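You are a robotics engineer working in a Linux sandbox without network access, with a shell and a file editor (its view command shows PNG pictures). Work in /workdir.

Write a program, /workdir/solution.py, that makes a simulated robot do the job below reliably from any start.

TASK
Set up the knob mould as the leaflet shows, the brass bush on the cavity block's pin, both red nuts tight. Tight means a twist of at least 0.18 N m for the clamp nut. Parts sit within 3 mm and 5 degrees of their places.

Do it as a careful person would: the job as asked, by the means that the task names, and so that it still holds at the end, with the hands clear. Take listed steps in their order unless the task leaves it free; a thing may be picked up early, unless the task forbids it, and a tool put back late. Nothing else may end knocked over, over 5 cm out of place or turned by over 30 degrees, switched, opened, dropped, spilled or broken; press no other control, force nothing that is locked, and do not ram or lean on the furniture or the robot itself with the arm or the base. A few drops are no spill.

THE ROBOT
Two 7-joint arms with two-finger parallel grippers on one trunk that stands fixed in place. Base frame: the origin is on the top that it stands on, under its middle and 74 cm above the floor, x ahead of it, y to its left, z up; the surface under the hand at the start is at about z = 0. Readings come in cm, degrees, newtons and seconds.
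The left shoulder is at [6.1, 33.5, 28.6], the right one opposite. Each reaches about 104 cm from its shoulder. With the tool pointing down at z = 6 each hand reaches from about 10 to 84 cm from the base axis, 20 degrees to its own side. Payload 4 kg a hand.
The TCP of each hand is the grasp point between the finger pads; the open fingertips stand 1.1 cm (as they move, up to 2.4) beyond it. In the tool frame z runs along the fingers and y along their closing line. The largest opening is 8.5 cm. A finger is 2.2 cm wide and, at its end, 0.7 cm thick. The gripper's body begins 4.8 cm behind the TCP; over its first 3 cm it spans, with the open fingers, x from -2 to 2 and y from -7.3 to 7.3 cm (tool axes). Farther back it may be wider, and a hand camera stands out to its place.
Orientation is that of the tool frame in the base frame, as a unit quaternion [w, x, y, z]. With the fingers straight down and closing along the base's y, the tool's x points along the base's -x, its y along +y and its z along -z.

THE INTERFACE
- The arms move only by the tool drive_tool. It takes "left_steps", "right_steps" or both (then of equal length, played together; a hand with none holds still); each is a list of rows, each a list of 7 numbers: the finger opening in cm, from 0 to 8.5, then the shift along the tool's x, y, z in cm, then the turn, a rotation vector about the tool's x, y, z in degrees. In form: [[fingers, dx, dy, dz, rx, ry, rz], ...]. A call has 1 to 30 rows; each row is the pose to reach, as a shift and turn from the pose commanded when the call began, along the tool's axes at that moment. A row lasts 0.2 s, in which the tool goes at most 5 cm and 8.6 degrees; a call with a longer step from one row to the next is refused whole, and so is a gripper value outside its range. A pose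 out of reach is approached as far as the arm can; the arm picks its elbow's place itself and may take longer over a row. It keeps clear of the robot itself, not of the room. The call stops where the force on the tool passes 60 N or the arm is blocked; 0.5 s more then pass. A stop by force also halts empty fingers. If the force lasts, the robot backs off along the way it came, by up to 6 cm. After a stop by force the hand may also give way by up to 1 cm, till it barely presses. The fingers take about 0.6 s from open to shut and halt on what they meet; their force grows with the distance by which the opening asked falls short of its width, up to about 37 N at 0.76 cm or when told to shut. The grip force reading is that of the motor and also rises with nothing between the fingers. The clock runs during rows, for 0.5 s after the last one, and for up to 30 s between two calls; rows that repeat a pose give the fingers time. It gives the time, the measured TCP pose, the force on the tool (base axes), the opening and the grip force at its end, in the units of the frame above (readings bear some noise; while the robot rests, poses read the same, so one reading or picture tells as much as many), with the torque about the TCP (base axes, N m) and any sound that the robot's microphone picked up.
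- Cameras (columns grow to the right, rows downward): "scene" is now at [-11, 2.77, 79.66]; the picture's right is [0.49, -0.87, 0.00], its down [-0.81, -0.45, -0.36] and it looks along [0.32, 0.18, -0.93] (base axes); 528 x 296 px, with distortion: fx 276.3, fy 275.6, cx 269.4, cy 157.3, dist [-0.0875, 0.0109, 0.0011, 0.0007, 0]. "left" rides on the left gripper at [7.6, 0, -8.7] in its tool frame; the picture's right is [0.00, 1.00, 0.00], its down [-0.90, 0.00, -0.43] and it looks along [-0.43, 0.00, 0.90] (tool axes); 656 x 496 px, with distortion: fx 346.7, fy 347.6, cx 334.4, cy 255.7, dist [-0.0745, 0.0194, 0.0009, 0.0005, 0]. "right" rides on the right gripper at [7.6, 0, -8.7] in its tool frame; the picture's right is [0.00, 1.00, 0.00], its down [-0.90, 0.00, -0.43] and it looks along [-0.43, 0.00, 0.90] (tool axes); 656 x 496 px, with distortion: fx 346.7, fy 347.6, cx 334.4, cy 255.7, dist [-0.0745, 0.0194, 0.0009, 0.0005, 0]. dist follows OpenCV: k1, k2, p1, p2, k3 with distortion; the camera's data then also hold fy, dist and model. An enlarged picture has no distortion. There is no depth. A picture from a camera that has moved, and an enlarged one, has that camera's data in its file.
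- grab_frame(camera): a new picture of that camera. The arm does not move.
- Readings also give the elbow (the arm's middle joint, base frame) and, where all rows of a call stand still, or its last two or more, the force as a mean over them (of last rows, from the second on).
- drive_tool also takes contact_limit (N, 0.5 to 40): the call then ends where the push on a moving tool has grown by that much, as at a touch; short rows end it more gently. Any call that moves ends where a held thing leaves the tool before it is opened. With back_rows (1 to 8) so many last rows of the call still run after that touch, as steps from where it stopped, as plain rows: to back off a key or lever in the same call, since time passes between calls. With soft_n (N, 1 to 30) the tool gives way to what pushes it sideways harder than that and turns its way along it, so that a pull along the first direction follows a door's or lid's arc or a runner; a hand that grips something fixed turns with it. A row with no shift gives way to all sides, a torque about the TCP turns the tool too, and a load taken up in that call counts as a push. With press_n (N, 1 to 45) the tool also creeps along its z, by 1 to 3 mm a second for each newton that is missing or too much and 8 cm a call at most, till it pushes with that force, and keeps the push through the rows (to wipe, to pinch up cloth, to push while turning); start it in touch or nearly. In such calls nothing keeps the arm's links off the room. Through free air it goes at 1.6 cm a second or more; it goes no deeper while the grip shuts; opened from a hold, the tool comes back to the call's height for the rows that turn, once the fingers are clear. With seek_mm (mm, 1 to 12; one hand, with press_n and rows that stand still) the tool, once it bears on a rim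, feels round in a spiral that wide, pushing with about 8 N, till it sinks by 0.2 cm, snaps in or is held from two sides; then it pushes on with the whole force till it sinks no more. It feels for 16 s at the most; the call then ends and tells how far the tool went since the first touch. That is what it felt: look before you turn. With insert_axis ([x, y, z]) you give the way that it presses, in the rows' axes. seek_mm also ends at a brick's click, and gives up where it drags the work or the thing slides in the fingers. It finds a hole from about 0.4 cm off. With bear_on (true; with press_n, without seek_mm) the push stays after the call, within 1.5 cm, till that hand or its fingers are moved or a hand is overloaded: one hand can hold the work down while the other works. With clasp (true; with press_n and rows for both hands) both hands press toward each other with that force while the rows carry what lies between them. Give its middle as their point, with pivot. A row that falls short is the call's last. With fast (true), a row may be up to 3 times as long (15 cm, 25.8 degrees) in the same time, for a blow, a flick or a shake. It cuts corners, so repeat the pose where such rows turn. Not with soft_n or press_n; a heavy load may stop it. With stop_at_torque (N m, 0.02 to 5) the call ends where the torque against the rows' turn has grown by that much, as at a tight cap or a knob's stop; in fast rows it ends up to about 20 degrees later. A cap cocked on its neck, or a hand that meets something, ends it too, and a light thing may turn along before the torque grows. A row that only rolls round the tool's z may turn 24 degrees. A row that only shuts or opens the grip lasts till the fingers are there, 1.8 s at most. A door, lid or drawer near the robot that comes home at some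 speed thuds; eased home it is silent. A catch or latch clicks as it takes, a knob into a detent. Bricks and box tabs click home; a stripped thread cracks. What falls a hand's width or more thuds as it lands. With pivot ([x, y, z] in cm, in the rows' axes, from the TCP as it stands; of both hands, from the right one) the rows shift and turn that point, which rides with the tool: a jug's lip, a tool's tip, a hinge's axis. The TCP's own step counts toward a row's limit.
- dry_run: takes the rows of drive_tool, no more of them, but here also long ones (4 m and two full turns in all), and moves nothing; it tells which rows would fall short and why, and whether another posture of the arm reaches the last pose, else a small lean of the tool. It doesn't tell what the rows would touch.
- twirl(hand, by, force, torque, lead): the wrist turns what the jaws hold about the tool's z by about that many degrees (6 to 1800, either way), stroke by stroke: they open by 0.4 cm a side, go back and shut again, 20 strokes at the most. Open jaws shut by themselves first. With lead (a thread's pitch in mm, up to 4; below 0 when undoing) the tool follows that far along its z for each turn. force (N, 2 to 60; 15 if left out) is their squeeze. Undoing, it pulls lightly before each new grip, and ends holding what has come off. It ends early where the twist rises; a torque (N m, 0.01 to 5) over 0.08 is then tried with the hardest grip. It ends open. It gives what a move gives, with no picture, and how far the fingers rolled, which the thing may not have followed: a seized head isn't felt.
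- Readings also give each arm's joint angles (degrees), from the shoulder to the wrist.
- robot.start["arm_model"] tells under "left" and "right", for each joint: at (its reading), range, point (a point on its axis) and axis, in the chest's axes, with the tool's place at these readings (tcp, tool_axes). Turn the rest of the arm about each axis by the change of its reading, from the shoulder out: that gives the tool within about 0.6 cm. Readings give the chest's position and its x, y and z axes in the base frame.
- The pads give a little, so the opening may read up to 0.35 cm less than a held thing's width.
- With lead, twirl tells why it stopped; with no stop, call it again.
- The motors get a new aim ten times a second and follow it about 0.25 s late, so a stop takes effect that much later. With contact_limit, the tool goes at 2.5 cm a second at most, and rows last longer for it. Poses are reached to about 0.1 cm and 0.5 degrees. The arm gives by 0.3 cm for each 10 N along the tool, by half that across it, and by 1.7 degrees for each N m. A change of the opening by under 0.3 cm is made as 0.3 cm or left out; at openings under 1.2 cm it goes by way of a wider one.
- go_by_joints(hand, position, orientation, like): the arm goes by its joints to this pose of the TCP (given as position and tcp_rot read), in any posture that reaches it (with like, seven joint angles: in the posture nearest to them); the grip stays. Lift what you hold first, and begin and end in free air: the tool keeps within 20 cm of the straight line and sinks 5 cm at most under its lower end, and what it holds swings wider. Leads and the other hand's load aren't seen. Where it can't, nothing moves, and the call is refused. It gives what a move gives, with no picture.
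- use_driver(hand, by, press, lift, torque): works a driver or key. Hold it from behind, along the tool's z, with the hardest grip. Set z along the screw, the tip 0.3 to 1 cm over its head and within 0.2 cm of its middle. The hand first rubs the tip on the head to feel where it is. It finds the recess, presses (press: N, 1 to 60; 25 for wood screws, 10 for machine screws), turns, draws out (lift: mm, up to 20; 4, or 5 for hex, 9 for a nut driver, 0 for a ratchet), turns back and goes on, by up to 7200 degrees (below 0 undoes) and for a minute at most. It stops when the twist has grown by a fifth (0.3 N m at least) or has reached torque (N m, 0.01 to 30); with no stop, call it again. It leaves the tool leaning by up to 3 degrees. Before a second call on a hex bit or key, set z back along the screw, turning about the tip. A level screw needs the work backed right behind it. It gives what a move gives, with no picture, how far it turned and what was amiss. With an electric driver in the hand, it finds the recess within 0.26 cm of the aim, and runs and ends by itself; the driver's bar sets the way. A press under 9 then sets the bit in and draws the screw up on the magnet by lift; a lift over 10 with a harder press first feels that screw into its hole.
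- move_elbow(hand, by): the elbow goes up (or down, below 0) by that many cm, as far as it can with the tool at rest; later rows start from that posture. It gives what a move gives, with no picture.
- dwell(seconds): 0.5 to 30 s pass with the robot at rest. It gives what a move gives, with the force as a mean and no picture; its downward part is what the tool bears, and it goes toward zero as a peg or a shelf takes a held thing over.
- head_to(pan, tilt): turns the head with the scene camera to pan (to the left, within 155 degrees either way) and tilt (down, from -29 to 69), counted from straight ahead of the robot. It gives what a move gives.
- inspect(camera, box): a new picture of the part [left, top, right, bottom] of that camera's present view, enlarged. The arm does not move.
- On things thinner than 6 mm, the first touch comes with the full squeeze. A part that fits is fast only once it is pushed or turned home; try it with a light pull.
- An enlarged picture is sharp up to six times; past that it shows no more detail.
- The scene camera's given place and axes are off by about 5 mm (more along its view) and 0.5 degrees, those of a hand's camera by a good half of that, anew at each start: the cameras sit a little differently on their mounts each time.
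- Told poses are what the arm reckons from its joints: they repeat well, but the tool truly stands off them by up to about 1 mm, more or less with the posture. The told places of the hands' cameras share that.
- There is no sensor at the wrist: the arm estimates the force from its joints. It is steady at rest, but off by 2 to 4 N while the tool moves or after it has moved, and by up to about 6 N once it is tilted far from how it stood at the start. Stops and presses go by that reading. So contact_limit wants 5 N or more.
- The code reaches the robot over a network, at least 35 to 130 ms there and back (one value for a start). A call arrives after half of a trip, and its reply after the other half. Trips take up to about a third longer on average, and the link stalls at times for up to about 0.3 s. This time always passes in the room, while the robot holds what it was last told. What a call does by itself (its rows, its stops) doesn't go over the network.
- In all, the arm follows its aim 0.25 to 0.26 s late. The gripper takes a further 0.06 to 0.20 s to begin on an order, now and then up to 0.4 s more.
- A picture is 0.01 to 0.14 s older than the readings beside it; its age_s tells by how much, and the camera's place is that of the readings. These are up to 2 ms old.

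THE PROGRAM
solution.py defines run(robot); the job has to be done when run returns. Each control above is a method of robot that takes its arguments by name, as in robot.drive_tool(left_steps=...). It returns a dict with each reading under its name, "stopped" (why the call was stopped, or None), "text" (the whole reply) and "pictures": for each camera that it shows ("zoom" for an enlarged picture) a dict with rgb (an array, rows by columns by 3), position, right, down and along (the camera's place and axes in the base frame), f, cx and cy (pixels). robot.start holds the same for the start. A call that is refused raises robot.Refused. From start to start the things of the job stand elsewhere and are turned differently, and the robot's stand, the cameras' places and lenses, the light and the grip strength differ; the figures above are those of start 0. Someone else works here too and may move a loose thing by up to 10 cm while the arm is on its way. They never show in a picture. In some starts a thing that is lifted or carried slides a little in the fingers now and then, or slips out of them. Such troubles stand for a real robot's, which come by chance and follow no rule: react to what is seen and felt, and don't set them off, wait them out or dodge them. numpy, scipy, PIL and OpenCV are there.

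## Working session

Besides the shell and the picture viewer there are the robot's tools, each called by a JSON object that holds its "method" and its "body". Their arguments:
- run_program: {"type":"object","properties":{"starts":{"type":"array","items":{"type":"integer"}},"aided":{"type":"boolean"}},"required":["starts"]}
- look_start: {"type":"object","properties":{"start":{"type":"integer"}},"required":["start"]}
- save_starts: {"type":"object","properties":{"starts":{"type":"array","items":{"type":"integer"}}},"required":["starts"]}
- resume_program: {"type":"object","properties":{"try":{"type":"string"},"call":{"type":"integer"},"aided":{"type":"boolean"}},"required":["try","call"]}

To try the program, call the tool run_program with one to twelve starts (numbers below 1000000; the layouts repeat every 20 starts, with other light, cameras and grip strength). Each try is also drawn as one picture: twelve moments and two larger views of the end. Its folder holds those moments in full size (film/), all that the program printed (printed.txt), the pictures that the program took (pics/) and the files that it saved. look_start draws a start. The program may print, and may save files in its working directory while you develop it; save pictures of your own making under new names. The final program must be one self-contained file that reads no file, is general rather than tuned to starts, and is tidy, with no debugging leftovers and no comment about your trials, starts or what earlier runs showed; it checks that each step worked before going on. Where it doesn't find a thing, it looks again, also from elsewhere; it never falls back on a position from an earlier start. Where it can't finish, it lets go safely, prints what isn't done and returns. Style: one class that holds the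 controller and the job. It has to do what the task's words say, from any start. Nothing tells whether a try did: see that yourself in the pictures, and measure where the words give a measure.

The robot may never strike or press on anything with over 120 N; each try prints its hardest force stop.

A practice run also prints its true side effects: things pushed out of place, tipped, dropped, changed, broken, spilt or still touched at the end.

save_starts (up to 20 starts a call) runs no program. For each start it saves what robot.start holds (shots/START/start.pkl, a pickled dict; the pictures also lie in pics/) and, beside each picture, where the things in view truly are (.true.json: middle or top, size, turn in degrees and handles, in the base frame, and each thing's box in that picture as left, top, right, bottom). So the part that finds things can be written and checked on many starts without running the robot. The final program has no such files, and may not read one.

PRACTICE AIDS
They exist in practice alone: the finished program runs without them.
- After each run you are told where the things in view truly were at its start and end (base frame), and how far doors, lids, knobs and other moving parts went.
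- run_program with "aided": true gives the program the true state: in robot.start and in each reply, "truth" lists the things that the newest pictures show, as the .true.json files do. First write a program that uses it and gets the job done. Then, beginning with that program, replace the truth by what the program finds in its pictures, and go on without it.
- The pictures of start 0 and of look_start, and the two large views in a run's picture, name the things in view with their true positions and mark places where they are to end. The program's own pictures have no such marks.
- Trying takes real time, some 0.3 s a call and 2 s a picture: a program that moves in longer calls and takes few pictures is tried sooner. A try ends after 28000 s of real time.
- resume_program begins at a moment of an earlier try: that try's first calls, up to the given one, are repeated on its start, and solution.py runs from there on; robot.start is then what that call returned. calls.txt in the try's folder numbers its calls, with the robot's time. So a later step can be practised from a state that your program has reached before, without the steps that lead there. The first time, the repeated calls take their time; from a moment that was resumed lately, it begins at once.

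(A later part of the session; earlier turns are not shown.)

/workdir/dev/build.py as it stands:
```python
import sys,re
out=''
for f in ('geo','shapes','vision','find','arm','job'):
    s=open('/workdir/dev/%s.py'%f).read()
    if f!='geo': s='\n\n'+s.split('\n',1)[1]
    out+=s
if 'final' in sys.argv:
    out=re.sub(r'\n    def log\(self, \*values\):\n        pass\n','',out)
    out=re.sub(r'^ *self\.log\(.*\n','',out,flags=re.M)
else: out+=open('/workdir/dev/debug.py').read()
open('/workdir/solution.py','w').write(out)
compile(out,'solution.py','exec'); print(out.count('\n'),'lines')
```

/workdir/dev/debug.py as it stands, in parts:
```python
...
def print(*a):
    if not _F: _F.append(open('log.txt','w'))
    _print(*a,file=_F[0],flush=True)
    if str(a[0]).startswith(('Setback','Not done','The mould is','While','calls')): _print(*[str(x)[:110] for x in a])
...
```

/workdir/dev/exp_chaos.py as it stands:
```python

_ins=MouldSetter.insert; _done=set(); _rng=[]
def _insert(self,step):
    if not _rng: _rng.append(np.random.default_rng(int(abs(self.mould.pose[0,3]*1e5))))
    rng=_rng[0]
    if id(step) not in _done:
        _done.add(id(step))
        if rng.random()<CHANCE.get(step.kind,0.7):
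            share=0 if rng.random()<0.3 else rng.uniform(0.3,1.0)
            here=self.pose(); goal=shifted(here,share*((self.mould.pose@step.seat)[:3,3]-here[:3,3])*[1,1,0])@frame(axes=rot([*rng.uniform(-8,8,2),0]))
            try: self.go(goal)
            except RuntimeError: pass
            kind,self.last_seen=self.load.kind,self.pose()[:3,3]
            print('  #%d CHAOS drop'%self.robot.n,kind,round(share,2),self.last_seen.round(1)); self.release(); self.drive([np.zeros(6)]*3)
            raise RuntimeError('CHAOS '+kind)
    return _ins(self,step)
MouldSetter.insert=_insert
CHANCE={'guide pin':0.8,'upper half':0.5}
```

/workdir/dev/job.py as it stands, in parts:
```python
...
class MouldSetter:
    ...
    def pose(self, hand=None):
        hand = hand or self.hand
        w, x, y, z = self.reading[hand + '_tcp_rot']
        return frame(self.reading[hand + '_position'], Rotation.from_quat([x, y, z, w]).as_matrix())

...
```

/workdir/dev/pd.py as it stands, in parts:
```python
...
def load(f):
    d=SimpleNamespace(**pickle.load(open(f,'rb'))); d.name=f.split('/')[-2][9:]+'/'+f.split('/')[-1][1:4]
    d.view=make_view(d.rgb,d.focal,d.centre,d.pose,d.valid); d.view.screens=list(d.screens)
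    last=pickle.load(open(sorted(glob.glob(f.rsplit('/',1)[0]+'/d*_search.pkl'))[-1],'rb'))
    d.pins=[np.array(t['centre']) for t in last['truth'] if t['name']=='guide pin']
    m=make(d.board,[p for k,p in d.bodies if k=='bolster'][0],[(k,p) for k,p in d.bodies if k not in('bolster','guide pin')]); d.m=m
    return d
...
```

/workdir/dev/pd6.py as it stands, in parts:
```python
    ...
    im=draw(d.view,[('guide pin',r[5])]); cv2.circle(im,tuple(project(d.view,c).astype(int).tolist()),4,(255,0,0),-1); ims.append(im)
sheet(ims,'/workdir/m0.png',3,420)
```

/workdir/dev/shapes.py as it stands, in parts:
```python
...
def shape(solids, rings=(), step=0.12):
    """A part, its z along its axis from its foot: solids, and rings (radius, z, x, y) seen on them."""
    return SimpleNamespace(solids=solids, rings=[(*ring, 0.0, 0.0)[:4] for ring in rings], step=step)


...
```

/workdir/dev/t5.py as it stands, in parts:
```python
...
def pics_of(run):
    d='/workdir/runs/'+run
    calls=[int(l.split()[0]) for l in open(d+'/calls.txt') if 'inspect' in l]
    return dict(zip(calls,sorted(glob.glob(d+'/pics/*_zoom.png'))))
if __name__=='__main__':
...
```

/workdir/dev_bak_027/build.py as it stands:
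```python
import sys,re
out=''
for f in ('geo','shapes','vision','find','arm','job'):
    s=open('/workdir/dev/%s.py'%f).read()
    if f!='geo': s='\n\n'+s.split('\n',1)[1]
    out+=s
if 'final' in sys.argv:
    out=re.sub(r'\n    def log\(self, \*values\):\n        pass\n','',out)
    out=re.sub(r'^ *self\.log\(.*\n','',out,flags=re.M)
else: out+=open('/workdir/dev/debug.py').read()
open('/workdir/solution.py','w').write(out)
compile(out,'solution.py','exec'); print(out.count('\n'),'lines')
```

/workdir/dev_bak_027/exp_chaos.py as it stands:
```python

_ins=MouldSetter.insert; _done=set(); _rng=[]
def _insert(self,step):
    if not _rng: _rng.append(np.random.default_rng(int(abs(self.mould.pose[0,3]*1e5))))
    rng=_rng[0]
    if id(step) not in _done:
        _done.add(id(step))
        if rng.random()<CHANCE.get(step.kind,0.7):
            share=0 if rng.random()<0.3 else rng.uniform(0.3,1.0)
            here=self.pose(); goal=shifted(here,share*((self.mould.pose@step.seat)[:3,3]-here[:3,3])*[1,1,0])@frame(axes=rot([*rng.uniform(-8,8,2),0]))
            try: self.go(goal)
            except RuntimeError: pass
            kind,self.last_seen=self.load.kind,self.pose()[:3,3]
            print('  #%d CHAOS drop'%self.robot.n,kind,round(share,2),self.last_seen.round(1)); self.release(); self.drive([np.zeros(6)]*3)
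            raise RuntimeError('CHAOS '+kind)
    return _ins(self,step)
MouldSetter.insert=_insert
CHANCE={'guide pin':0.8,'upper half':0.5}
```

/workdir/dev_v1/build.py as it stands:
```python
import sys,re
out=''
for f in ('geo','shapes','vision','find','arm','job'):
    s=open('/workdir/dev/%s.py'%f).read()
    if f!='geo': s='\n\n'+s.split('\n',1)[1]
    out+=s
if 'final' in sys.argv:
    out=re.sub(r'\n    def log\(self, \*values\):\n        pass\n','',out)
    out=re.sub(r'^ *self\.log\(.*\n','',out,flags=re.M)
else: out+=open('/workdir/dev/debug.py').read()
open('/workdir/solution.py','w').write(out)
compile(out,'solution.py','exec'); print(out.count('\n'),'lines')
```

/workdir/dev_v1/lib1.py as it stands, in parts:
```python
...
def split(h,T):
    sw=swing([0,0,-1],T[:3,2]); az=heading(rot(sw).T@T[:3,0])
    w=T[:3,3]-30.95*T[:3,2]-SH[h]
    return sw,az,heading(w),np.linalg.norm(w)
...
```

View /workdir/runs/031_start73/film.png

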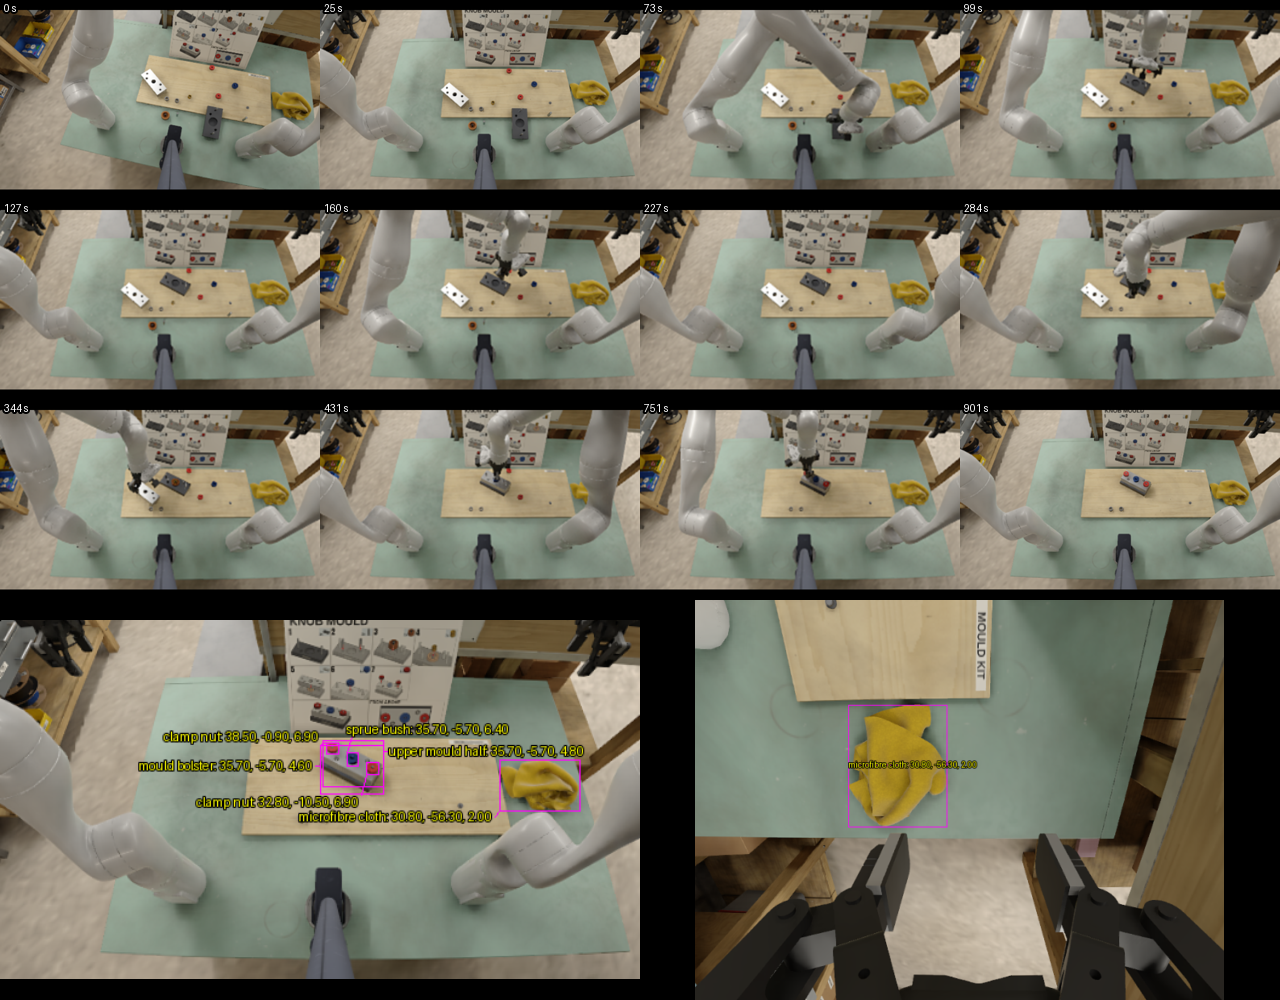

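```bash
cd /workdir; cat > dev/inner.py <<'E'
import sys,glob,re,cv2,numpy as np,json
run=sys.argv[1]; tiles=[]
for d in sorted(glob.glob(f'/workdir/runs/{run}_start*'),key=lambda d:int(d.split('start')[-1])):
    best=None
    for f in sorted(glob.glob(d+'/pics/*_zoom.png')):
        j=json.load(open(f[:-4]+'.json'))
        if j['position'][2]>50: continue
        im=cv2.imread(f); lab=cv2.cvtColor(im.astype(np.float32)/255,cv2.COLOR_BGR2Lab)
        h,w=im.shape[:2]; c=lab[int(.3*h):int(.7*h),int(.3*w):int(.7*w)]
        hue=np.degrees(np.arctan2(c[...,2],c[...,1])); v=np.hypot(c[...,1],c[...,2])/(c[...,0]+16)
        cav=((hue>48)&(hue<72)&(v>0.5)).mean(); red=((hue>5)&(hue<40)&(v>0.5)).mean(); blue=((hue<-55)&(v>.45)).mean()
        if cav>0.06 and red<0.03 and blue<0.01: best=(f,im)
    f,im=best; s=min(400/im.shape[1],300/im.shape[0]); im=cv2.resize(im,None,fx=s,fy=s,interpolation=cv2.INTER_AREA)
    t=np.zeros((300,400,3),np.uint8); t[:im.shape[0],:im.shape[1]]=im[:300,:400]
    cv2.putText(t,d.split('start')[-1]+' #'+f.split('/')[-1][:3],(4,18),0,0.6,(0,255,255),2); tiles.append(t)
while len(tiles)%4: tiles.append(np.zeros_like(tiles[0]))
cv2.imwrite('/workdir/m0.png',np.vstack([np.hstack(tiles[i:i+4]) for i in range(0,len(tiles),4)]))
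E
python3 dev/inner.py 031
```

```text
(no output)
```

View /workdir/m0.png

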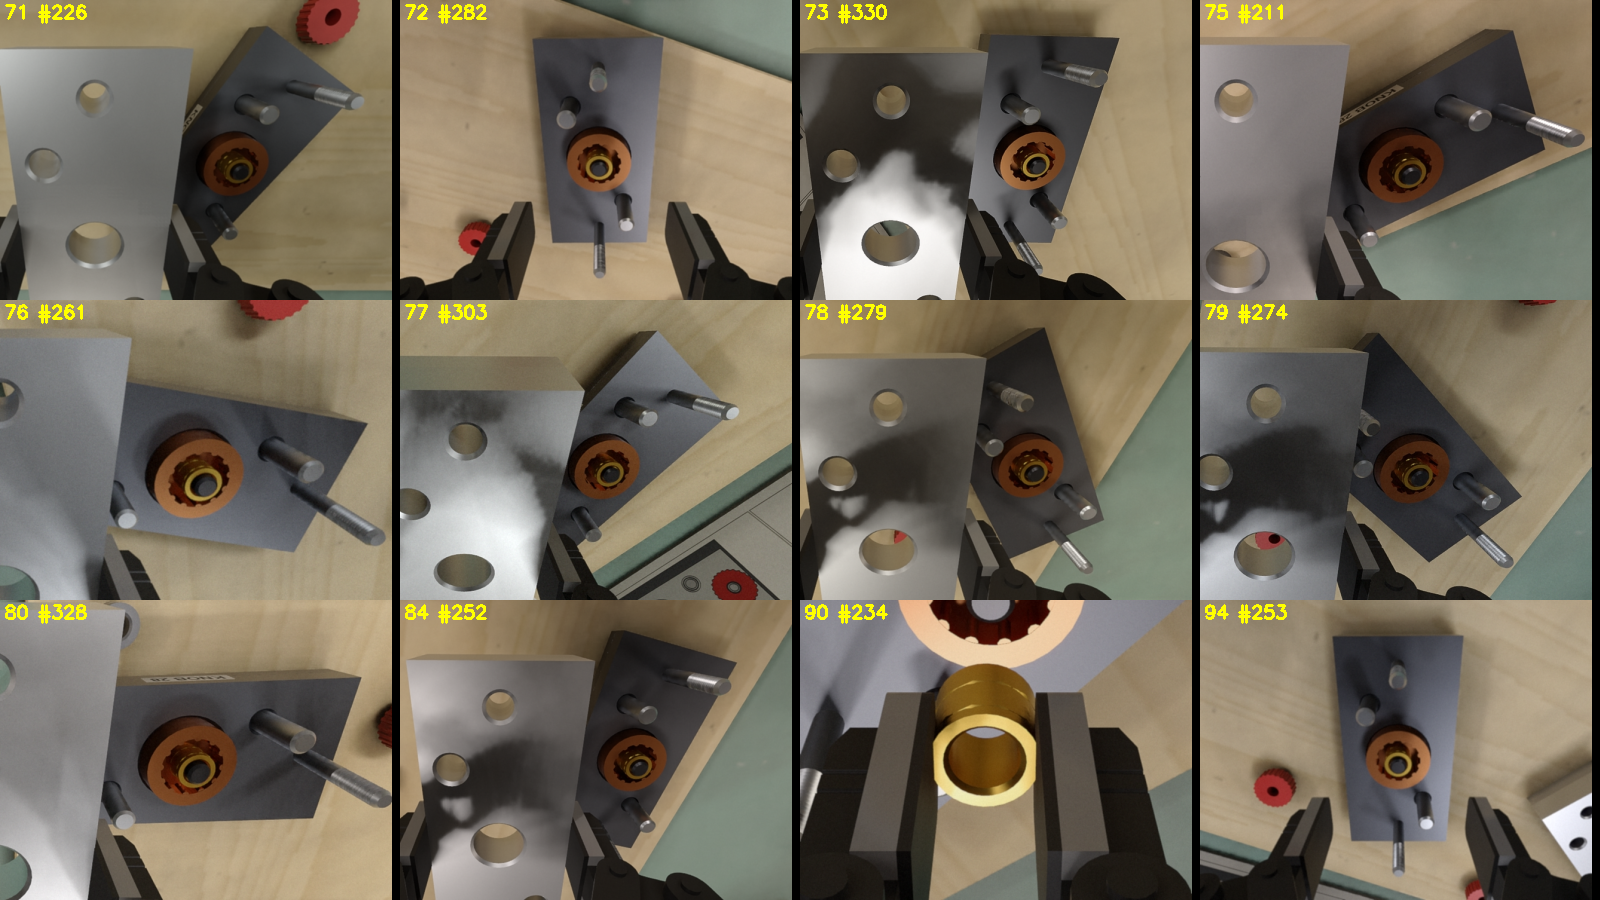

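```bash
cd /workdir; python3 - <<'E'
import glob,cv2,numpy as np
fs=[f for f in sorted(glob.glob('runs/031_start90/pics/*_zoom.png')) if int(f.split('/')[-1][:3])>234][:8]
T=[]
for f in fs:
    im=cv2.imread(f); s=min(360/im.shape[1],270/im.shape[0]); im=cv2.resize(im,None,fx=s,fy=s,interpolation=cv2.INTER_AREA)
    t=np.zeros((270,360,3),np.uint8); t[:im.shape[0],:im.shape[1]]=im[:270,:360]; cv2.putText(t,f.split('/')[-1][:3],(4,18),0,.6,(0,255,255),2); T.append(t)
cv2.imwrite('m0.png',np.vstack([np.hstack(T[:4]),np.hstack(T[4:8])]))
E
for s in 71 72 73 75 76 77 78 79 80 84 90 94; do echo -n "$s: "; grep -c twirl runs/031_start$s/calls.txt; done | tr '\n' ' '; grep twirl runs/031_start90/calls.txt; grep -i "torque" runs/031_start90/calls.txt | head
```

```text
71: 7 72: 7 73: 7 75: 7 76: 7 77: 7 78: 7 79: 7 80: 7 84: 7 90: 7 94: 7 326 457.4 s twirl
327 529.5 s twirl
328 566.9 s twirl
365 661.2 s twirl
366 732.8 s twirl
367 783.9 s twirl
379 804.5 s twirl
```

View /workdir/m0.png

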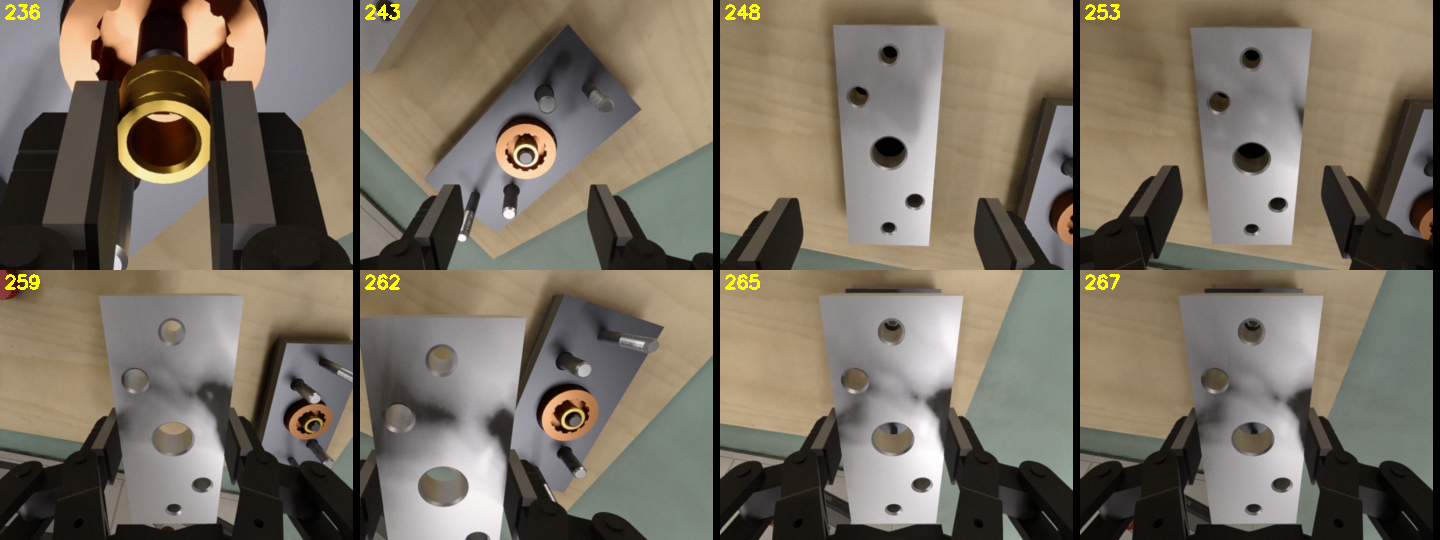

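```bash
cd /workdir; rm -rf dev_bak_031; cp -r dev dev_bak_031; python3 dev/build.py; cat dev/exp_chaos.py >> solution.py; tail -3 solution.py
```

```text
1775 lines
    return _ins(self,step)
MouldSetter.insert=_insert
CHANCE={'guide pin':0.8,'upper half':0.5}
```

{"method": "run_program", "body": {"starts": [0,1,7,10,14,19], "aided": true}}

```text
start 0: the program ran to its end; ended at 4590 s after 2953 calls; force stops 0; side effects: none; picture: runs/032_start0/film.png
truly, at the start (base frame, cm): mould bolster middle [25.0, 16.0, 4.6], turned -178.0 degrees; cavity block middle [15.2, -8.7, 2.1], turned -135.0 degrees; brass bush middle [15.3, 10.1, 0.8], turned -88.0 degrees; upper mould half middle [34.0, 27.9, 2.6], turned -18.0 degrees; sprue bush middle [30.8, -18.0, 2.2], turned -85.0 degrees; clamp nut middle [40.6, -0.2, 1.9], turned 144.0 degrees; clamp nut middle [36.8, 17.3, 1.9], turned -71.0 degrees; leaflet middle [57.7, 4.8, 13.3], turned -88.0 degrees; mould kit board middle [31.2, 8.3, 1.2], turned -91.0 degrees
truly, at the end (base frame, cm): mould bolster middle [25.0, 16.0, 4.6], turned -178.0 degrees; cavity block middle [25.0, 16.0, 3.7], turned -150.0 degrees; upper mould half middle [30.4, 24.8, 4.0], turned -19.0 degrees; sprue bush middle [30.8, -18.0, 2.2], turned -85.0 degrees; clamp nut middle [40.6, -0.2, 1.9], turned 144.0 degrees; clamp nut middle [36.8, 17.3, 1.9], turned -71.0 degrees; microfibre cloth middle [30.8, -36.3, 2.0], its own corners [[29.7, -34.8, 0.1], [25.3, -43.2, 0.1], [38.1, -37.6, 0.1], [37.3, -25.9, 0.1]], 22% lying open
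Setback: CHAOS cavity block.
Setback: CHAOS upper half.
Setback: the upper half is nowhere to be seen.
Setback: the upper half is nowhere to be seen.
Setback: the upper half is nowhere to be seen.
Setback: the upper half is nowhere to be seen.
Setback: the upper half is nowhere to be seen.
Setback: the upper half is nowhere to be seen.
Setback: the upper half is nowhere to be seen.
Setback: the upper half is nowhere to be seen.
Setback: the upper half is nowhere to be seen.
Setback: the upper half is nowhere to be seen.
Setback: the upper half is nowhere to be seen.
Setback: the upper half is nowhere to be seen.
Setback: the upper half is nowhere to be seen.
Setback: the upper half is nowhere to be seen.
Setback: the upper half is nowhere to be seen.
Setback: the upper half is nowhere to be seen.
Setback: the upper half is nowhere to be seen.
Setback: the upper half is nowhere to be seen.
Setback: the upper half is nowhere to be seen.
Not done: upper half, sprue bush, clamp nut, clamp nut.
calls 2953 pics 679 cpu 291

start 1: the program ran to its end; ended at 1353 s after 857 calls; force stops 0; side effects: none; picture: runs/032_start1/film.png
truly, at the start (base frame, cm): mould bolster middle [20.3, 2.6, 4.3], turned -109.0 degrees; guide pin middle [29.4, -0.7, 3.2], turned 59.0 degrees; guide pin middle [30.0, 29.3, 3.2], turned 73.0 degrees; cavity block middle [30.0, -14.0, 2.7], turned -109.0 degrees; brass bush middle [20.5, -12.7, 0.8], turned -90.0 degrees; upper mould half middle [42.3, 23.5, 2.6], turned -34.0 degrees; sprue bush middle [24.5, -24.7, 2.2], turned 75.0 degrees; clamp nut middle [47.0, -8.8, 1.9], turned -169.0 degrees; clamp nut middle [41.8, 4.9, 1.9], turned 93.0 degrees; leaflet middle [62.7, 1.7, 13.3], turned -90.0 degrees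; mould kit board middle [35.9, 1.0, 1.2], turned -90.0 degrees; microfibre cloth middle [35.8, -46.3, 2.0], its own corners [[34.7, -44.8, 0.1], [30.3, -53.2, 0.1], [43.1, -47.6, 0.1], [42.3, -35.9, 0.1]], 22% lying open
truly, at the end (base frame, cm): mould bolster middle [34.0, 11.1, 4.6], turned -109.0 degrees; guide pin middle [34.5, 7.3, 4.2], turned -89.0 degrees; guide pin middle [33.4, 14.8, 4.2], turned 15.0 degrees; cavity block middle [34.0, 11.1, 3.7], turned -138.0 degrees; upper mould half middle [34.0, 11.0, 4.8], turned -109.0 degrees; sprue bush middle [33.9, 11.0, 6.4], turned 86.0 degrees; clamp nut middle [32.1, 5.8, 6.9], turned 138.0 degrees; clamp nut middle [35.8, 16.4, 6.9], turned 94.0 degrees; microfibre cloth middle [35.8, -46.3, 2.0], its own corners [[34.7, -44.8, 0.1], [30.3, -53.2, 0.1], [43.1, -47.6, 0.1], [42.3, -35.9, 0.1]], 22% lying open
Setback: CHAOS guide pin.
Setback: CHAOS guide pin.
Setback: CHAOS cavity block.
Setback: CHAOS sprue bush.
Setback: the sprue bush is nowhere to be seen.
Setback: CHAOS clamp nut.
Setback: CHAOS clamp nut.
The mould is set up.
calls 857 pics 232 cpu 134

start 7: the program ran to its end; ended at 1260 s after 799 calls; force stops 0; side effects: none; picture: runs/032_start7/film.png
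truly, at the start (base frame, cm): mould bolster middle [27.9, 8.4, 4.6], turned -56.0 degrees; cavity block middle [22.9, -5.3, 2.7], turned -36.0 degrees; upper mould half middle [35.2, 32.8, 2.6], turned -175.0 degrees; sprue bush middle [28.6, -20.8, 2.2], turned -151.0 degrees; clamp nut middle [41.0, 14.6, 1.9], turned 19.0 degrees; clamp nut middle [48.2, -0.9, 1.9], turned -17.0 degrees; leaflet middle [63.4, 7.9, 13.3], turned -90.0 degrees; mould kit board middle [35.9, 6.0, 1.2], turned -90.0 degrees; microfibre cloth middle [35.8, -41.3, 2.0], its own corners [[34.7, -39.8, 0.1], [30.3, -48.2, 0.1], [43.0, -42.7, 0.1], [42.3, -31.0, 0.1]], 22% lying open
truly, at the end (base frame, cm): mould bolster middle [29.8, 3.9, 4.6], turned -56.0 degrees; guide pin middle [33.1, 2.0, 4.2], turned -107.0 degrees; guide pin middle [26.4, 5.7, 4.2], turned 107.0 degrees; upper mould half middle [29.7, 3.9, 4.8], turned 124.0 degrees; sprue bush middle [29.7, 3.9, 6.4], turned -146.0 degrees; clamp nut middle [32.9, -0.8, 6.9], turned -43.0 degrees; clamp nut middle [26.6, 8.5, 6.9], turned 0.0 degrees; microfibre cloth middle [35.8, -41.3, 2.0], its own corners [[34.7, -39.8, 0.1], [30.3, -48.2, 0.1], [43.0, -42.7, 0.1], [42.3, -31.0, 0.1]], 22% lying open
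Setback: CHAOS guide pin.
Setback: CHAOS guide pin.
Setback: the guide pin is not where it was seen.
Setback: CHAOS cavity block.
Setback: CHAOS brass bush.
Setback: CHAOS upper half.
Setback: CHAOS clamp nut.
Setback: CHAOS clamp nut.
The mould is set up.
calls 799 pics 221 cpu 141

start 10: the program ran to its end; ended at 1158 s after 738 calls; force stops 0; side effects: none; picture: runs/032_start10/film.png
truly, at the start (base frame, cm): mould bolster middle [14.0, -3.5, 4.2], turned 164.0 degrees; guide pin middle [21.3, 9.3, 3.2], turned -45.0 degrees; guide pin middle [12.3, 10.0, 2.0], turned 108.0 degrees; cavity block middle [23.4, -18.1, 2.7], turned -19.0 degrees; brass bush middle [18.7, -27.4, 2.0], turned 28.0 degrees; upper mould half middle [32.2, 5.0, 2.6], turned 16.0 degrees; sprue bush middle [22.9, -34.9, 2.2], turned -152.0 degrees; clamp nut middle [28.7, -10.5, 1.9], turned 14.0 degrees; clamp nut middle [36.3, -15.5, 1.9], turned 38.0 degrees; leaflet middle [58.2, 2.9, 13.3], turned -90.0 degrees; microfibre cloth middle [30.8, -51.3, 2.0], its own corners [[29.6, -49.8, 0.1], [25.3, -58.2, 0.1], [38.0, -52.7, 0.1], [37.3, -41.0, 0.1]], 22% lying open; mould kit board middle [30.3, -5.8, 1.2], turned -87.0 degrees
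truly, at the end (base frame, cm): mould bolster middle [33.1, 18.4, 4.6], turned -165.0 degrees; guide pin middle [30.3, 15.9, 4.2], turned -43.0 degrees; guide pin middle [36.0, 20.9, 4.2], turned -77.0 degrees; cavity block middle [33.2, 18.4, 3.7], turned -49.0 degrees; upper mould half middle [33.2, 18.4, 4.8], turned 15.0 degrees; sprue bush middle [33.2, 18.4, 6.4], turned -140.0 degrees; clamp nut middle [38.6, 19.8, 6.9], turned 64.0 degrees; clamp nut middle [27.7, 16.9, 6.9], turned 81.0 degrees; microfibre cloth middle [30.8, -51.3, 2.0], its own corners [[29.6, -49.8, 0.1], [25.3, -58.2, 0.1], [38.0, -52.7, 0.1], [37.3, -41.0, 0.1]], 22% lying open
Setback: CHAOS guide pin.
Setback: CHAOS cavity block.
Setback: CHAOS brass bush.
Setback: CHAOS upper half.
Setback: CHAOS sprue bush.
Setback: CHAOS clamp nut.
Setback: CHAOS clamp nut.
The mould is set up.
calls 738 pics 200 cpu 117

start 14: the program ran to its end; ended at 3820 s after 3060 calls; force stops 0; side effects: none; picture: runs/032_start14/film.png
truly, at the start (base frame, cm): mould bolster middle [11.2, 2.1, 4.3], turned 84.0 degrees; cavity block middle [17.2, -16.7, 2.7], turned -29.0 degrees; brass bush middle [8.9, -16.8, 0.8], turned 30.0 degrees; upper mould half middle [27.0, 15.8, 2.6], turned -119.0 degrees; sprue bush middle [27.0, -22.8, 2.2], turned 134.0 degrees; clamp nut middle [36.2, 9.9, 1.9], turned -27.0 degrees; clamp nut middle [32.5, -9.9, 1.9], turned 68.0 degrees; leaflet middle [52.3, -5.3, 13.3], turned -89.0 degrees; microfibre cloth middle [25.8, -46.3, 2.0], its own corners [[24.7, -44.8, 0.1], [20.3, -53.2, 0.1], [33.1, -47.6, 0.1], [32.3, -35.9, 0.1]], 22% lying open; mould kit board middle [25.9, 1.0, 1.2], turned -90.0 degrees
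truly, at the end (base frame, cm): mould bolster middle [25.9, -3.2, 4.6], turned 23.0 degrees; upper mould half middle [25.8, -3.2, 4.8], turned -157.0 degrees; sprue bush middle [25.8, -3.3, 6.4], turned 141.0 degrees; clamp nut middle [31.0, -0.9, 6.9], turned -76.0 degrees; clamp nut middle [33.6, -11.2, 2.6], turned -10.0 degrees; microfibre cloth middle [25.8, -46.3, 2.0], its own corners [[24.7, -44.8, 0.1], [20.3, -53.2, 0.1], [33.1, -47.6, 0.1], [32.3, -35.9, 0.1]], 22% lying open
Setback: CHAOS guide pin.
Setback: CHAOS guide pin.
Setback: the upper half has slipped from the fingers.
Setback: CHAOS clamp nut.
Setback: the clamp nut does not go in.
Setback: the clamp nut does not go in.
Setback: the clamp nut does not go in.
Setback: the clamp nut does not go in.
Setback: the clamp nut does not go in.
Setback: the clamp nut does not go in.
Setback: the clamp nut does not go in.
Setback: the clamp nut does not go in.
Setback: the clamp nut does not go in.
Setback: the clamp nut does not go in.
Setback: the clamp nut does not go in.
Setback: the clamp nut does not go in.
Setback: the clamp nut does not go in.
Setback: the clamp nut does not go in.
Setback: the clamp nut does not go in.
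Setback: the clamp nut does not go in.
Setback: the clamp nut does not go in.
Setback: the clamp nut does not go in.
Setback: the clamp nut does not go in.
Setback: the clamp nut does not go in.
Not done: clamp nut.
calls 3060 pics 693 cpu 464

start 19: the program ran to its end; ended at 1462 s after 900 calls; force stops 0; side effects: none; picture: runs/032_start19/film.png
truly, at the start (base frame, cm): mould bolster middle [21.2, -1.8, 4.5], turned 3.0 degrees; cavity block middle [20.5, -16.1, 2.7], turned 88.0 degrees; upper mould half middle [32.6, 15.1, 2.6], turned 102.0 degrees; sprue bush middle [30.8, -33.7, 2.2], turned -129.0 degrees; clamp nut middle [36.9, -0.9, 1.9], turned -80.0 degrees; clamp nut middle [27.8, -20.1, 1.9], turned 75.0 degrees; leaflet middle [58.0, -11.8, 13.3], turned -92.0 degrees; mould kit board middle [30.9, -9.0, 1.2], turned -90.0 degrees; microfibre cloth middle [30.8, -56.3, 2.0], its own corners [[29.7, -54.8, 0.1], [25.3, -63.2, 0.1], [38.1, -57.6, 0.1], [37.3, -45.9, 0.1]], 22% lying open
truly, at the end (base frame, cm): mould bolster middle [31.0, -9.0, 4.6], turned -28.0 degrees; guide pin middle [34.8, -9.1, 4.2], turned -101.0 degrees; guide pin middle [27.2, -9.0, 4.2], turned -115.0 degrees; upper mould half middle [31.0, -9.0, 4.8], turned 152.0 degrees; sprue bush middle [31.0, -9.0, 6.4], turned 134.0 degrees; clamp nut middle [35.9, -11.6, 6.9], turned -37.0 degrees; clamp nut middle [26.0, -6.4, 6.9], turned -10.0 degrees; microfibre cloth middle [30.8, -56.3, 2.0], its own corners [[29.7, -54.8, 0.1], [25.3, -63.2, 0.1], [38.1, -57.6, 0.1], [37.3, -45.9, 0.1]], 22% lying open
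Setback: CHAOS guide pin.
Setback: the guide pin does not go in.
Setback: the cavity block has slipped from the fingers.
Setback: CHAOS cavity block.
Setback: CHAOS brass bush.
Setback: CHAOS sprue bush.
Setback: CHAOS clamp nut.
The mould is set up.
calls 900 pics 224 cpu 149
```

```bash
cd /workdir; cp final_031.py solution.py
awk '/CHAOS drop clamp/{f=1} f' runs/032_start14/log.txt | grep -v "cal \|dry:\|see closed" | cut -c1-140 | head -48
```

```text
  #476 CHAOS drop clamp nut 0.87 [31.2 -2.2 12.1]
Setback: CHAOS clamp nut.
  #493 survey cl[25.9, -3.3]/1.00/t0 cl[36.3, 9.6]/1.47/t0
  #509 t628 l see clamp nut 1.04 at [36.2   9.83  1.9 ] tilt 0.2 ERR [-0.   -0.07  0.  ] tilt 0
  #513 t630 l see clamp nut 1.02 at [36.19  9.82  1.9 ] tilt 0.1 ERR [-0.01 -0.08  0.  ] tilt 0
  #517 t635 l grip clamp nut 2.72 0
  #519 t637 l load clamp nut 0.59 d [ 0.   -0.02  0.06] 0.1deg ERR [ 0.06  0.03 -0.07] tilt 0
  #523 t639 l load clamp nut 0.48 d [ 0.   -0.02  0.03] 0.2deg ERR [ 0.01 -0.06 -0.07] tilt 0
  #525 t640 l load clamp nut 0.51 d [-0.    0.01 -0.05] 0.8deg ERR [ 0.04 -0.06 -0.1 ] tilt 0
  #527 t644 l in clamp nut 0.99 [-0.2, 1.8, 2.2] -0.5 True
  #537 t715 l twirl [30.99 -1.03  9.79] ['fingers rolled: 860.0', 'strokes: 6']
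  #538 t787 l twirl [30.99 -1.08  9.59] ['fingers rolled: 900.0', 'strokes: 6']
   #539 stopped: the twist at the wrist rose to the torque asked for
  #539 t838 l twirl [30.96 -1.07  9.47] ['fingers rolled: 450.0', 'strokes: 5', 'stopped: the twist at the wrist rose to the torque asked fo
The clamp nut is in place.
  #546 t843 l search [26. -3.  1.] [('clamp nut', array([33. , -6.8,  1.9]), 180, 1.31)]
  #549 t845 l see clamp nut 1.07 at [33.   -6.79  1.91] tilt 179.7 ERR [ 0.   -0.09  0.01] tilt 180
  #560 t863 r see clamp nut 1.13 at [32.92 -6.65  1.91] tilt 179.8 ERR [-0.08  0.05  0.01] tilt 180
  #564 t866 r see clamp nut 1.04 at [32.9  -6.65  1.91] tilt 179.7 ERR [-0.1   0.05  0.01] tilt 180
  #568 t873 r grip clamp nut 2.72 45
  #570 t874 r load clamp nut 0.69 d [0.   0.   0.03] 0.7deg ERR [-0.06  0.04 -0.03] tilt 180
  #574 t882 r load clamp nut 0.68 d [-0.   -0.02 -0.17] 1.0deg ERR [-0.06 -0.05  0.07] tilt 89
  #584 t893 r see clamp nut 0.95 at [ 35.85 -15.36   2.59] tilt 89.7 ERR [-0.05 -0.06 -0.01] tilt 90
  #588 t895 r see clamp nut 0.89 at [ 35.86 -15.35   2.59] tilt 89.7 ERR [-0.04 -0.05 -0.01] tilt 90
  #592 t901 r grip clamp nut 2.72 0
  #594 t902 r load clamp nut 0.49 d [-0.   -0.06  0.08] 0.1deg ERR [-0.1   0.01 -0.01] tilt 90
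  #599 t912 r load clamp nut 0.30 d [ 0.    0.03 -0.21] 0.1deg ERR [-0.03 -0.12  0.13] tilt 90
  #616 t942 l see clamp nut 1.04 at [ 35.7  -11.26   2.59] tilt 89.9 ERR [ 0.   -0.06 -0.01] tilt 90
  #620 t945 l see clamp nut 0.99 at [ 35.69 -11.26   2.59] tilt 89.9 ERR [-0.01 -0.06 -0.01] tilt 90
  #624 t951 l grip clamp nut 2.68 0
  #626 t953 l load clamp nut 0.56 d [-0.   -0.01  0.03] 0.1deg ERR [-0.02 -0.03  0.01] tilt 90
  #631 t963 l load clamp nut 0.59 d [-0.    0.01 -0.05] 0.0deg ERR [-0.06 -0.03  0.02] tilt 90
  #641 t972 l see clamp nut 0.98 at [ 34.09 -11.34   2.59] tilt 89.7 ERR [-0.01 -0.04 -0.01] tilt 90
  #645 t974 l see clamp nut 0.92 at [ 34.06 -11.35   2.59] tilt 89.8 ERR [-0.04 -0.05 -0.01] tilt 90
  #649 t981 l grip clamp nut 2.72 0
  #651 t982 l load clamp nut 0.56 d [0.   0.05 0.08] 0.1deg ERR [ 0.01 -0.11 -0.09] tilt 90
  #656 t992 l load clamp nut 0.56 d [ 0.   -0.03 -0.03] 0.0deg ERR [-0.06 -0.   -0.02] tilt 90
Setback: the clamp nut does not go in.
  #675 survey cl[25.8, -3.3]/1.00/t0 cl[33.2, -11.4]/1.22/t91
  #692 t1032 l see clamp nut 1.03 at [ 33.27 -11.18   2.59] tilt 90.0 ERR [-0.03 -0.08 -0.01] tilt 90
  #696 t1034 l see clamp nut 1.01 at [ 33.26 -11.18   2.59] tilt 90.0 ERR [-0.04 -0.08 -0.01] tilt 90
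  #700 t1041 l grip clamp nut 2.72 0
  #702 t1042 l load clamp nut 0.56 d [ 0.   -0.02  0.07] 0.0deg ERR [ 0.   -0.01 -0.01] tilt 90
  #707 t1052 l load clamp nut 0.57 d [-0.    0.03 -0.07] 0.2deg ERR [ 0.   -0.06  0.06] tilt 90
  #717 t1063 l see clamp nut 0.93 at [ 31.92 -11.39   2.59] tilt 89.6 ERR [ 0.02 -0.09 -0.01] tilt 90
  #721 t1065 l see clamp nut 0.91 at [ 31.92 -11.38   2.59] tilt 89.7 ERR [ 0.02 -0.08 -0.01] tilt 90
  #725 t1071 l grip clamp nut 2.68 0
  #727 t1073 l load clamp nut 0.55 d [-0.    0.04  0.01] 0.1deg ERR [-0.03 -0.01  0.05] tilt 90
```

```bash
cd /workdir; awk '/CHAOS drop upper/{f=1} f' runs/032_start0/log.txt | grep -v "cal \|dry:" | cut -c1-170 | head -14; ls runs/032_start0/film; echo; awk '/CHAOS drop guide/{f=1} f' runs/032_start19/log.txt | grep "grip\|Setback\| in \|seek" | cut -c1-140 | head -14
```

```text
  #283 CHAOS drop upper half 0.56 [28.9 21.2 12.4]
Setback: CHAOS upper half.
  #300 survey bo[25.0, 16.0]/1.00/t0 sp[31.3, -18.0]/0.90/t0 cl[40.9, -0.0]/1.48/t0 cl[36.9, 17.4]/1.45/t0
  #305 t348 r see bolster 0.96 at [25.06 16.    4.6 ] tilt 0.0 ERR [0.06 0.   0.  ] tilt 0
  #308 t351 r see bolster 0.97 at [25.07 16.    4.6 ] tilt 0.0 ERR [0.07 0.   0.  ] tilt 0
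  #312 t358 r see bolster 1.01 at [25.09 16.04  4.6 ] tilt 0.0 ERR [ 0.09  0.04 -0.  ] tilt 0
  #315 t360 r search [29. 21. 12.] []
  #318 t362 r search [25. 16.  1.] []
  #321 t363 r search [21. 17. -0.] []
  #324 t366 r search [38. 17. -0.] []
  #327 t369 r search [21. 35. -0.] []
  #338 t389 l search [38. 35. -0.] []
  #341 t392 l search [21. -1. -0.] []
  #344 t395 l search [38. -1. -0.] []
00_0s.png
01_105s.png
02_259s.png
03_734s.png
04_1059s.png
05_1558s.png
06_1997s.png
07_2337s.png
08_2816s.png
09_3485s.png
10_3916s.png
11_4590s.png

Setback: CHAOS guide pin.
  #187 t249 l grip guide pin 4.0 1
  #211 t278 l grip guide pin 0.96 1
  #236 t308 l grip guide pin 0.96 0
  #261 t336 l grip guide pin 1.0 1
Setback: the guide pin does not go in.
  #312 t402 l grip guide pin 0.96 1
  #359 t461 r grip guide pin 1.0 46
  #370 t473 r in guide pin 0.01 [1.5, 2.1, 6.0] -0.25 False
The guide pin is in place.
  #396 t506 l grip cavity block 4.0 0
   #397 stopped: stopped in row 3 (left hand): the held thing left the tool; the commanded pose is now the measured one
Setback: the cavity block has slipped from the fingers.
  #437 t547 l grip cavity block 4.0 0
```

```bash
cd /workdir; cat dev/t4.py; cat dev/t11.py; ls runs/032_start0/o3*.jpg | head -5; python3 - <<'E'
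import cv2,numpy as np,glob
fs=[f for f in sorted(glob.glob('/workdir/runs/032_start0/pics/*_zoom.png'),key=lambda f:int(f.split('/')[-1].split('_')[0])) if 330<int(f.split('/')[-1].split('_')[0])<380]
print([f.split('/')[-1][:4] for f in fs])
ims=[cv2.imread(f) for f in sorted(glob.glob('/workdir/runs/032_start0/o3*.jpg'))[:3]]
T=[]
for im in ims:
    s=min(420/im.shape[1],330/im.shape[0]); im=cv2.resize(im,None,fx=s,fy=s,interpolation=cv2.INTER_AREA); t=np.zeros((330,420,3),np.uint8); t[:im.shape[0],:im.shape[1]]=im[:330,:420]; T.append(t)
cv2.imwrite('/workdir/m0.png',np.hstack(T))
E
```

```text
# offline planner check from truth-like poses
import pickle,sys,glob,time
sys.path.insert(0,'/workdir/dev')
from job import *
class Fake:
    class Refused(Exception): pass
    def __init__(s): s.start=pickle.load(open(sorted(glob.glob('/workdir/shots/*/start.pkl'))[0],'rb'))
def make(board,mould,parts,placed=0):
    m=MouldSetter(Fake()); m.board=board; m.mould=SimpleNamespace(kind='bolster',pose=mould,exact=True,held=False)
    m.parts=[SimpleNamespace(kind=k,pose=p,score=1) for k,p in parts]; m.placed=STEPS[:placed]
    m.use=lambda h:None; m.reaches=lambda h,p:True
    return m
def why(m,thing):
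    got=[]
    def ch(options,obst):
        rows=[]
        for o in options:
            e=m.effort(o)
            if e==math.inf: continue
            cloud=np.vstack([apply(p,o.points) for p in o.poses]); g=[distances(cloud,*ob).min() for ob in obst]
            rows.append((min(g),int(np.argmin(g)),o.cost,e,o.hand,o.opening,round(between(o.poses[-1][:3,2],-UP))))
        print(len(options),'options',len(rows),'reachable')
        for r in sorted(rows,reverse=True)[:4]: print('  gap %.2f obst %d cost %.1f eff %.1f'%r[:4],r[4:])
        for r in sorted([r for r in rows if r[0]>.3],key=lambda r:r[2]+r[3])[:2]: print('  ok gap %.2f obst %d cost %.1f eff %.1f'%r[:4],r[4:])
    m.choose=ch; m.plan_grasp(thing,m.mould.pose[:3,3])
if __name__=='__main__':
    B=frame([25.9,1,0]); R=rot([0,-15,0])@rot(84*UP); P=frame(np.array([11.2,2.1,4.3])-R@[0,0,3.4],R)
    m=make(B,P,[('guide pin',frame([18.5,4,1.2]))]); why(m,m.mould)
    B=frame([31.2,8.3,0],rot(-1*UP)); P=frame([25,16,1.2],rot(-178*UP))
    for a in (10,55,100,145):
        m=make(B,P,[('brass bush',resting('brass bush',rot(a*UP)@rot([0,90,0]),[23.6,23.8,0],1.2)),('upper half',frame([34,27.9,1.2],rot(-18*UP)))],3); why(m,m.parts[0])
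from t4 import *
def run(m,thing,name):
    m.route=lambda h,g,o=():[g]
    got=[]; ch=m.choose
    def c(o,ob):
        r=ch(o,ob); got.append((len(o),r)); return None
    g=m.plan_grasp(thing,m.board[:3,3]); m.choose=c; t=time.process_time(); m.push_clear(thing); n,o=got[0]
    print(name,'grasp',g and round(g.cost,1),'| n',n,'t %.1f'%(time.process_time()-t), o and (o.hand,round(o.cost,1),o.poses[1][:3,3].round(1),o.poses[2][:3,3].round(1),'lean',round(between(o.poses[1][:3,2],-UP))))
B=frame([25.9,1,0]); R=rot([0,-12.8,0])@rot(91*UP); P=frame(np.array([9.94,2.35,3.96])-R@[0,0,3.4],R)
m=make(B,P,[('guide pin',frame([18.9,2.6,1.2])),('guide pin',frame([6.7,15.5,0]))]); run(m,m.mould,'bolster mast')
P=frame([30,0,1.2],rot(90*UP))
m=make(B,P,[('upper half',frame([8.6,0.5,0],rot(90*UP)))]); run(m,m.parts[0],'upper mast')
m=make(B,P,[('brass bush',resting('brass bush',rot([90,0,0]),[25.55,0,0],1.2)),('upper half',frame([21.9,0,1.2],rot(90*UP)))]); run(m,m.parts[0],'brass between')
m=make(B,P,[('guide pin',resting('guide pin',rot([90,0,0]),[25.85,0,0],1.2))]); run(m,m.parts[0],'pin along bolster')
m=make(B,P,[('guide pin',resting('guide pin',rot([90,0,0]),[11.35,10,0],0))]); run(m,m.parts[0],'pin along board')
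m=make(B,P,[('cavity block',frame([7.2,0,0]))]); run(m,m.parts[0],'cavity mast')
m=make(B,P,[('clamp nut',frame([6.5,0,0]))]); run(m,m.parts[0],'nut mast')
m=make(B,P,[('upper half',frame([23.5,0,1.2],rot(90*UP)))]); run(m,m.parts[0],'upper beside bolster')
runs/032_start0/o305_seat.jpg
runs/032_start0/o305_see.jpg
runs/032_start0/o308_seat.jpg
runs/032_start0/o308_see.jpg
runs/032_start0/o312_seat.jpg
['331_', '332_', '333_', '334_', '339_', '343_', '347_', '350_', '353_', '356_', '359_', '362_', '374_', '378_']
```

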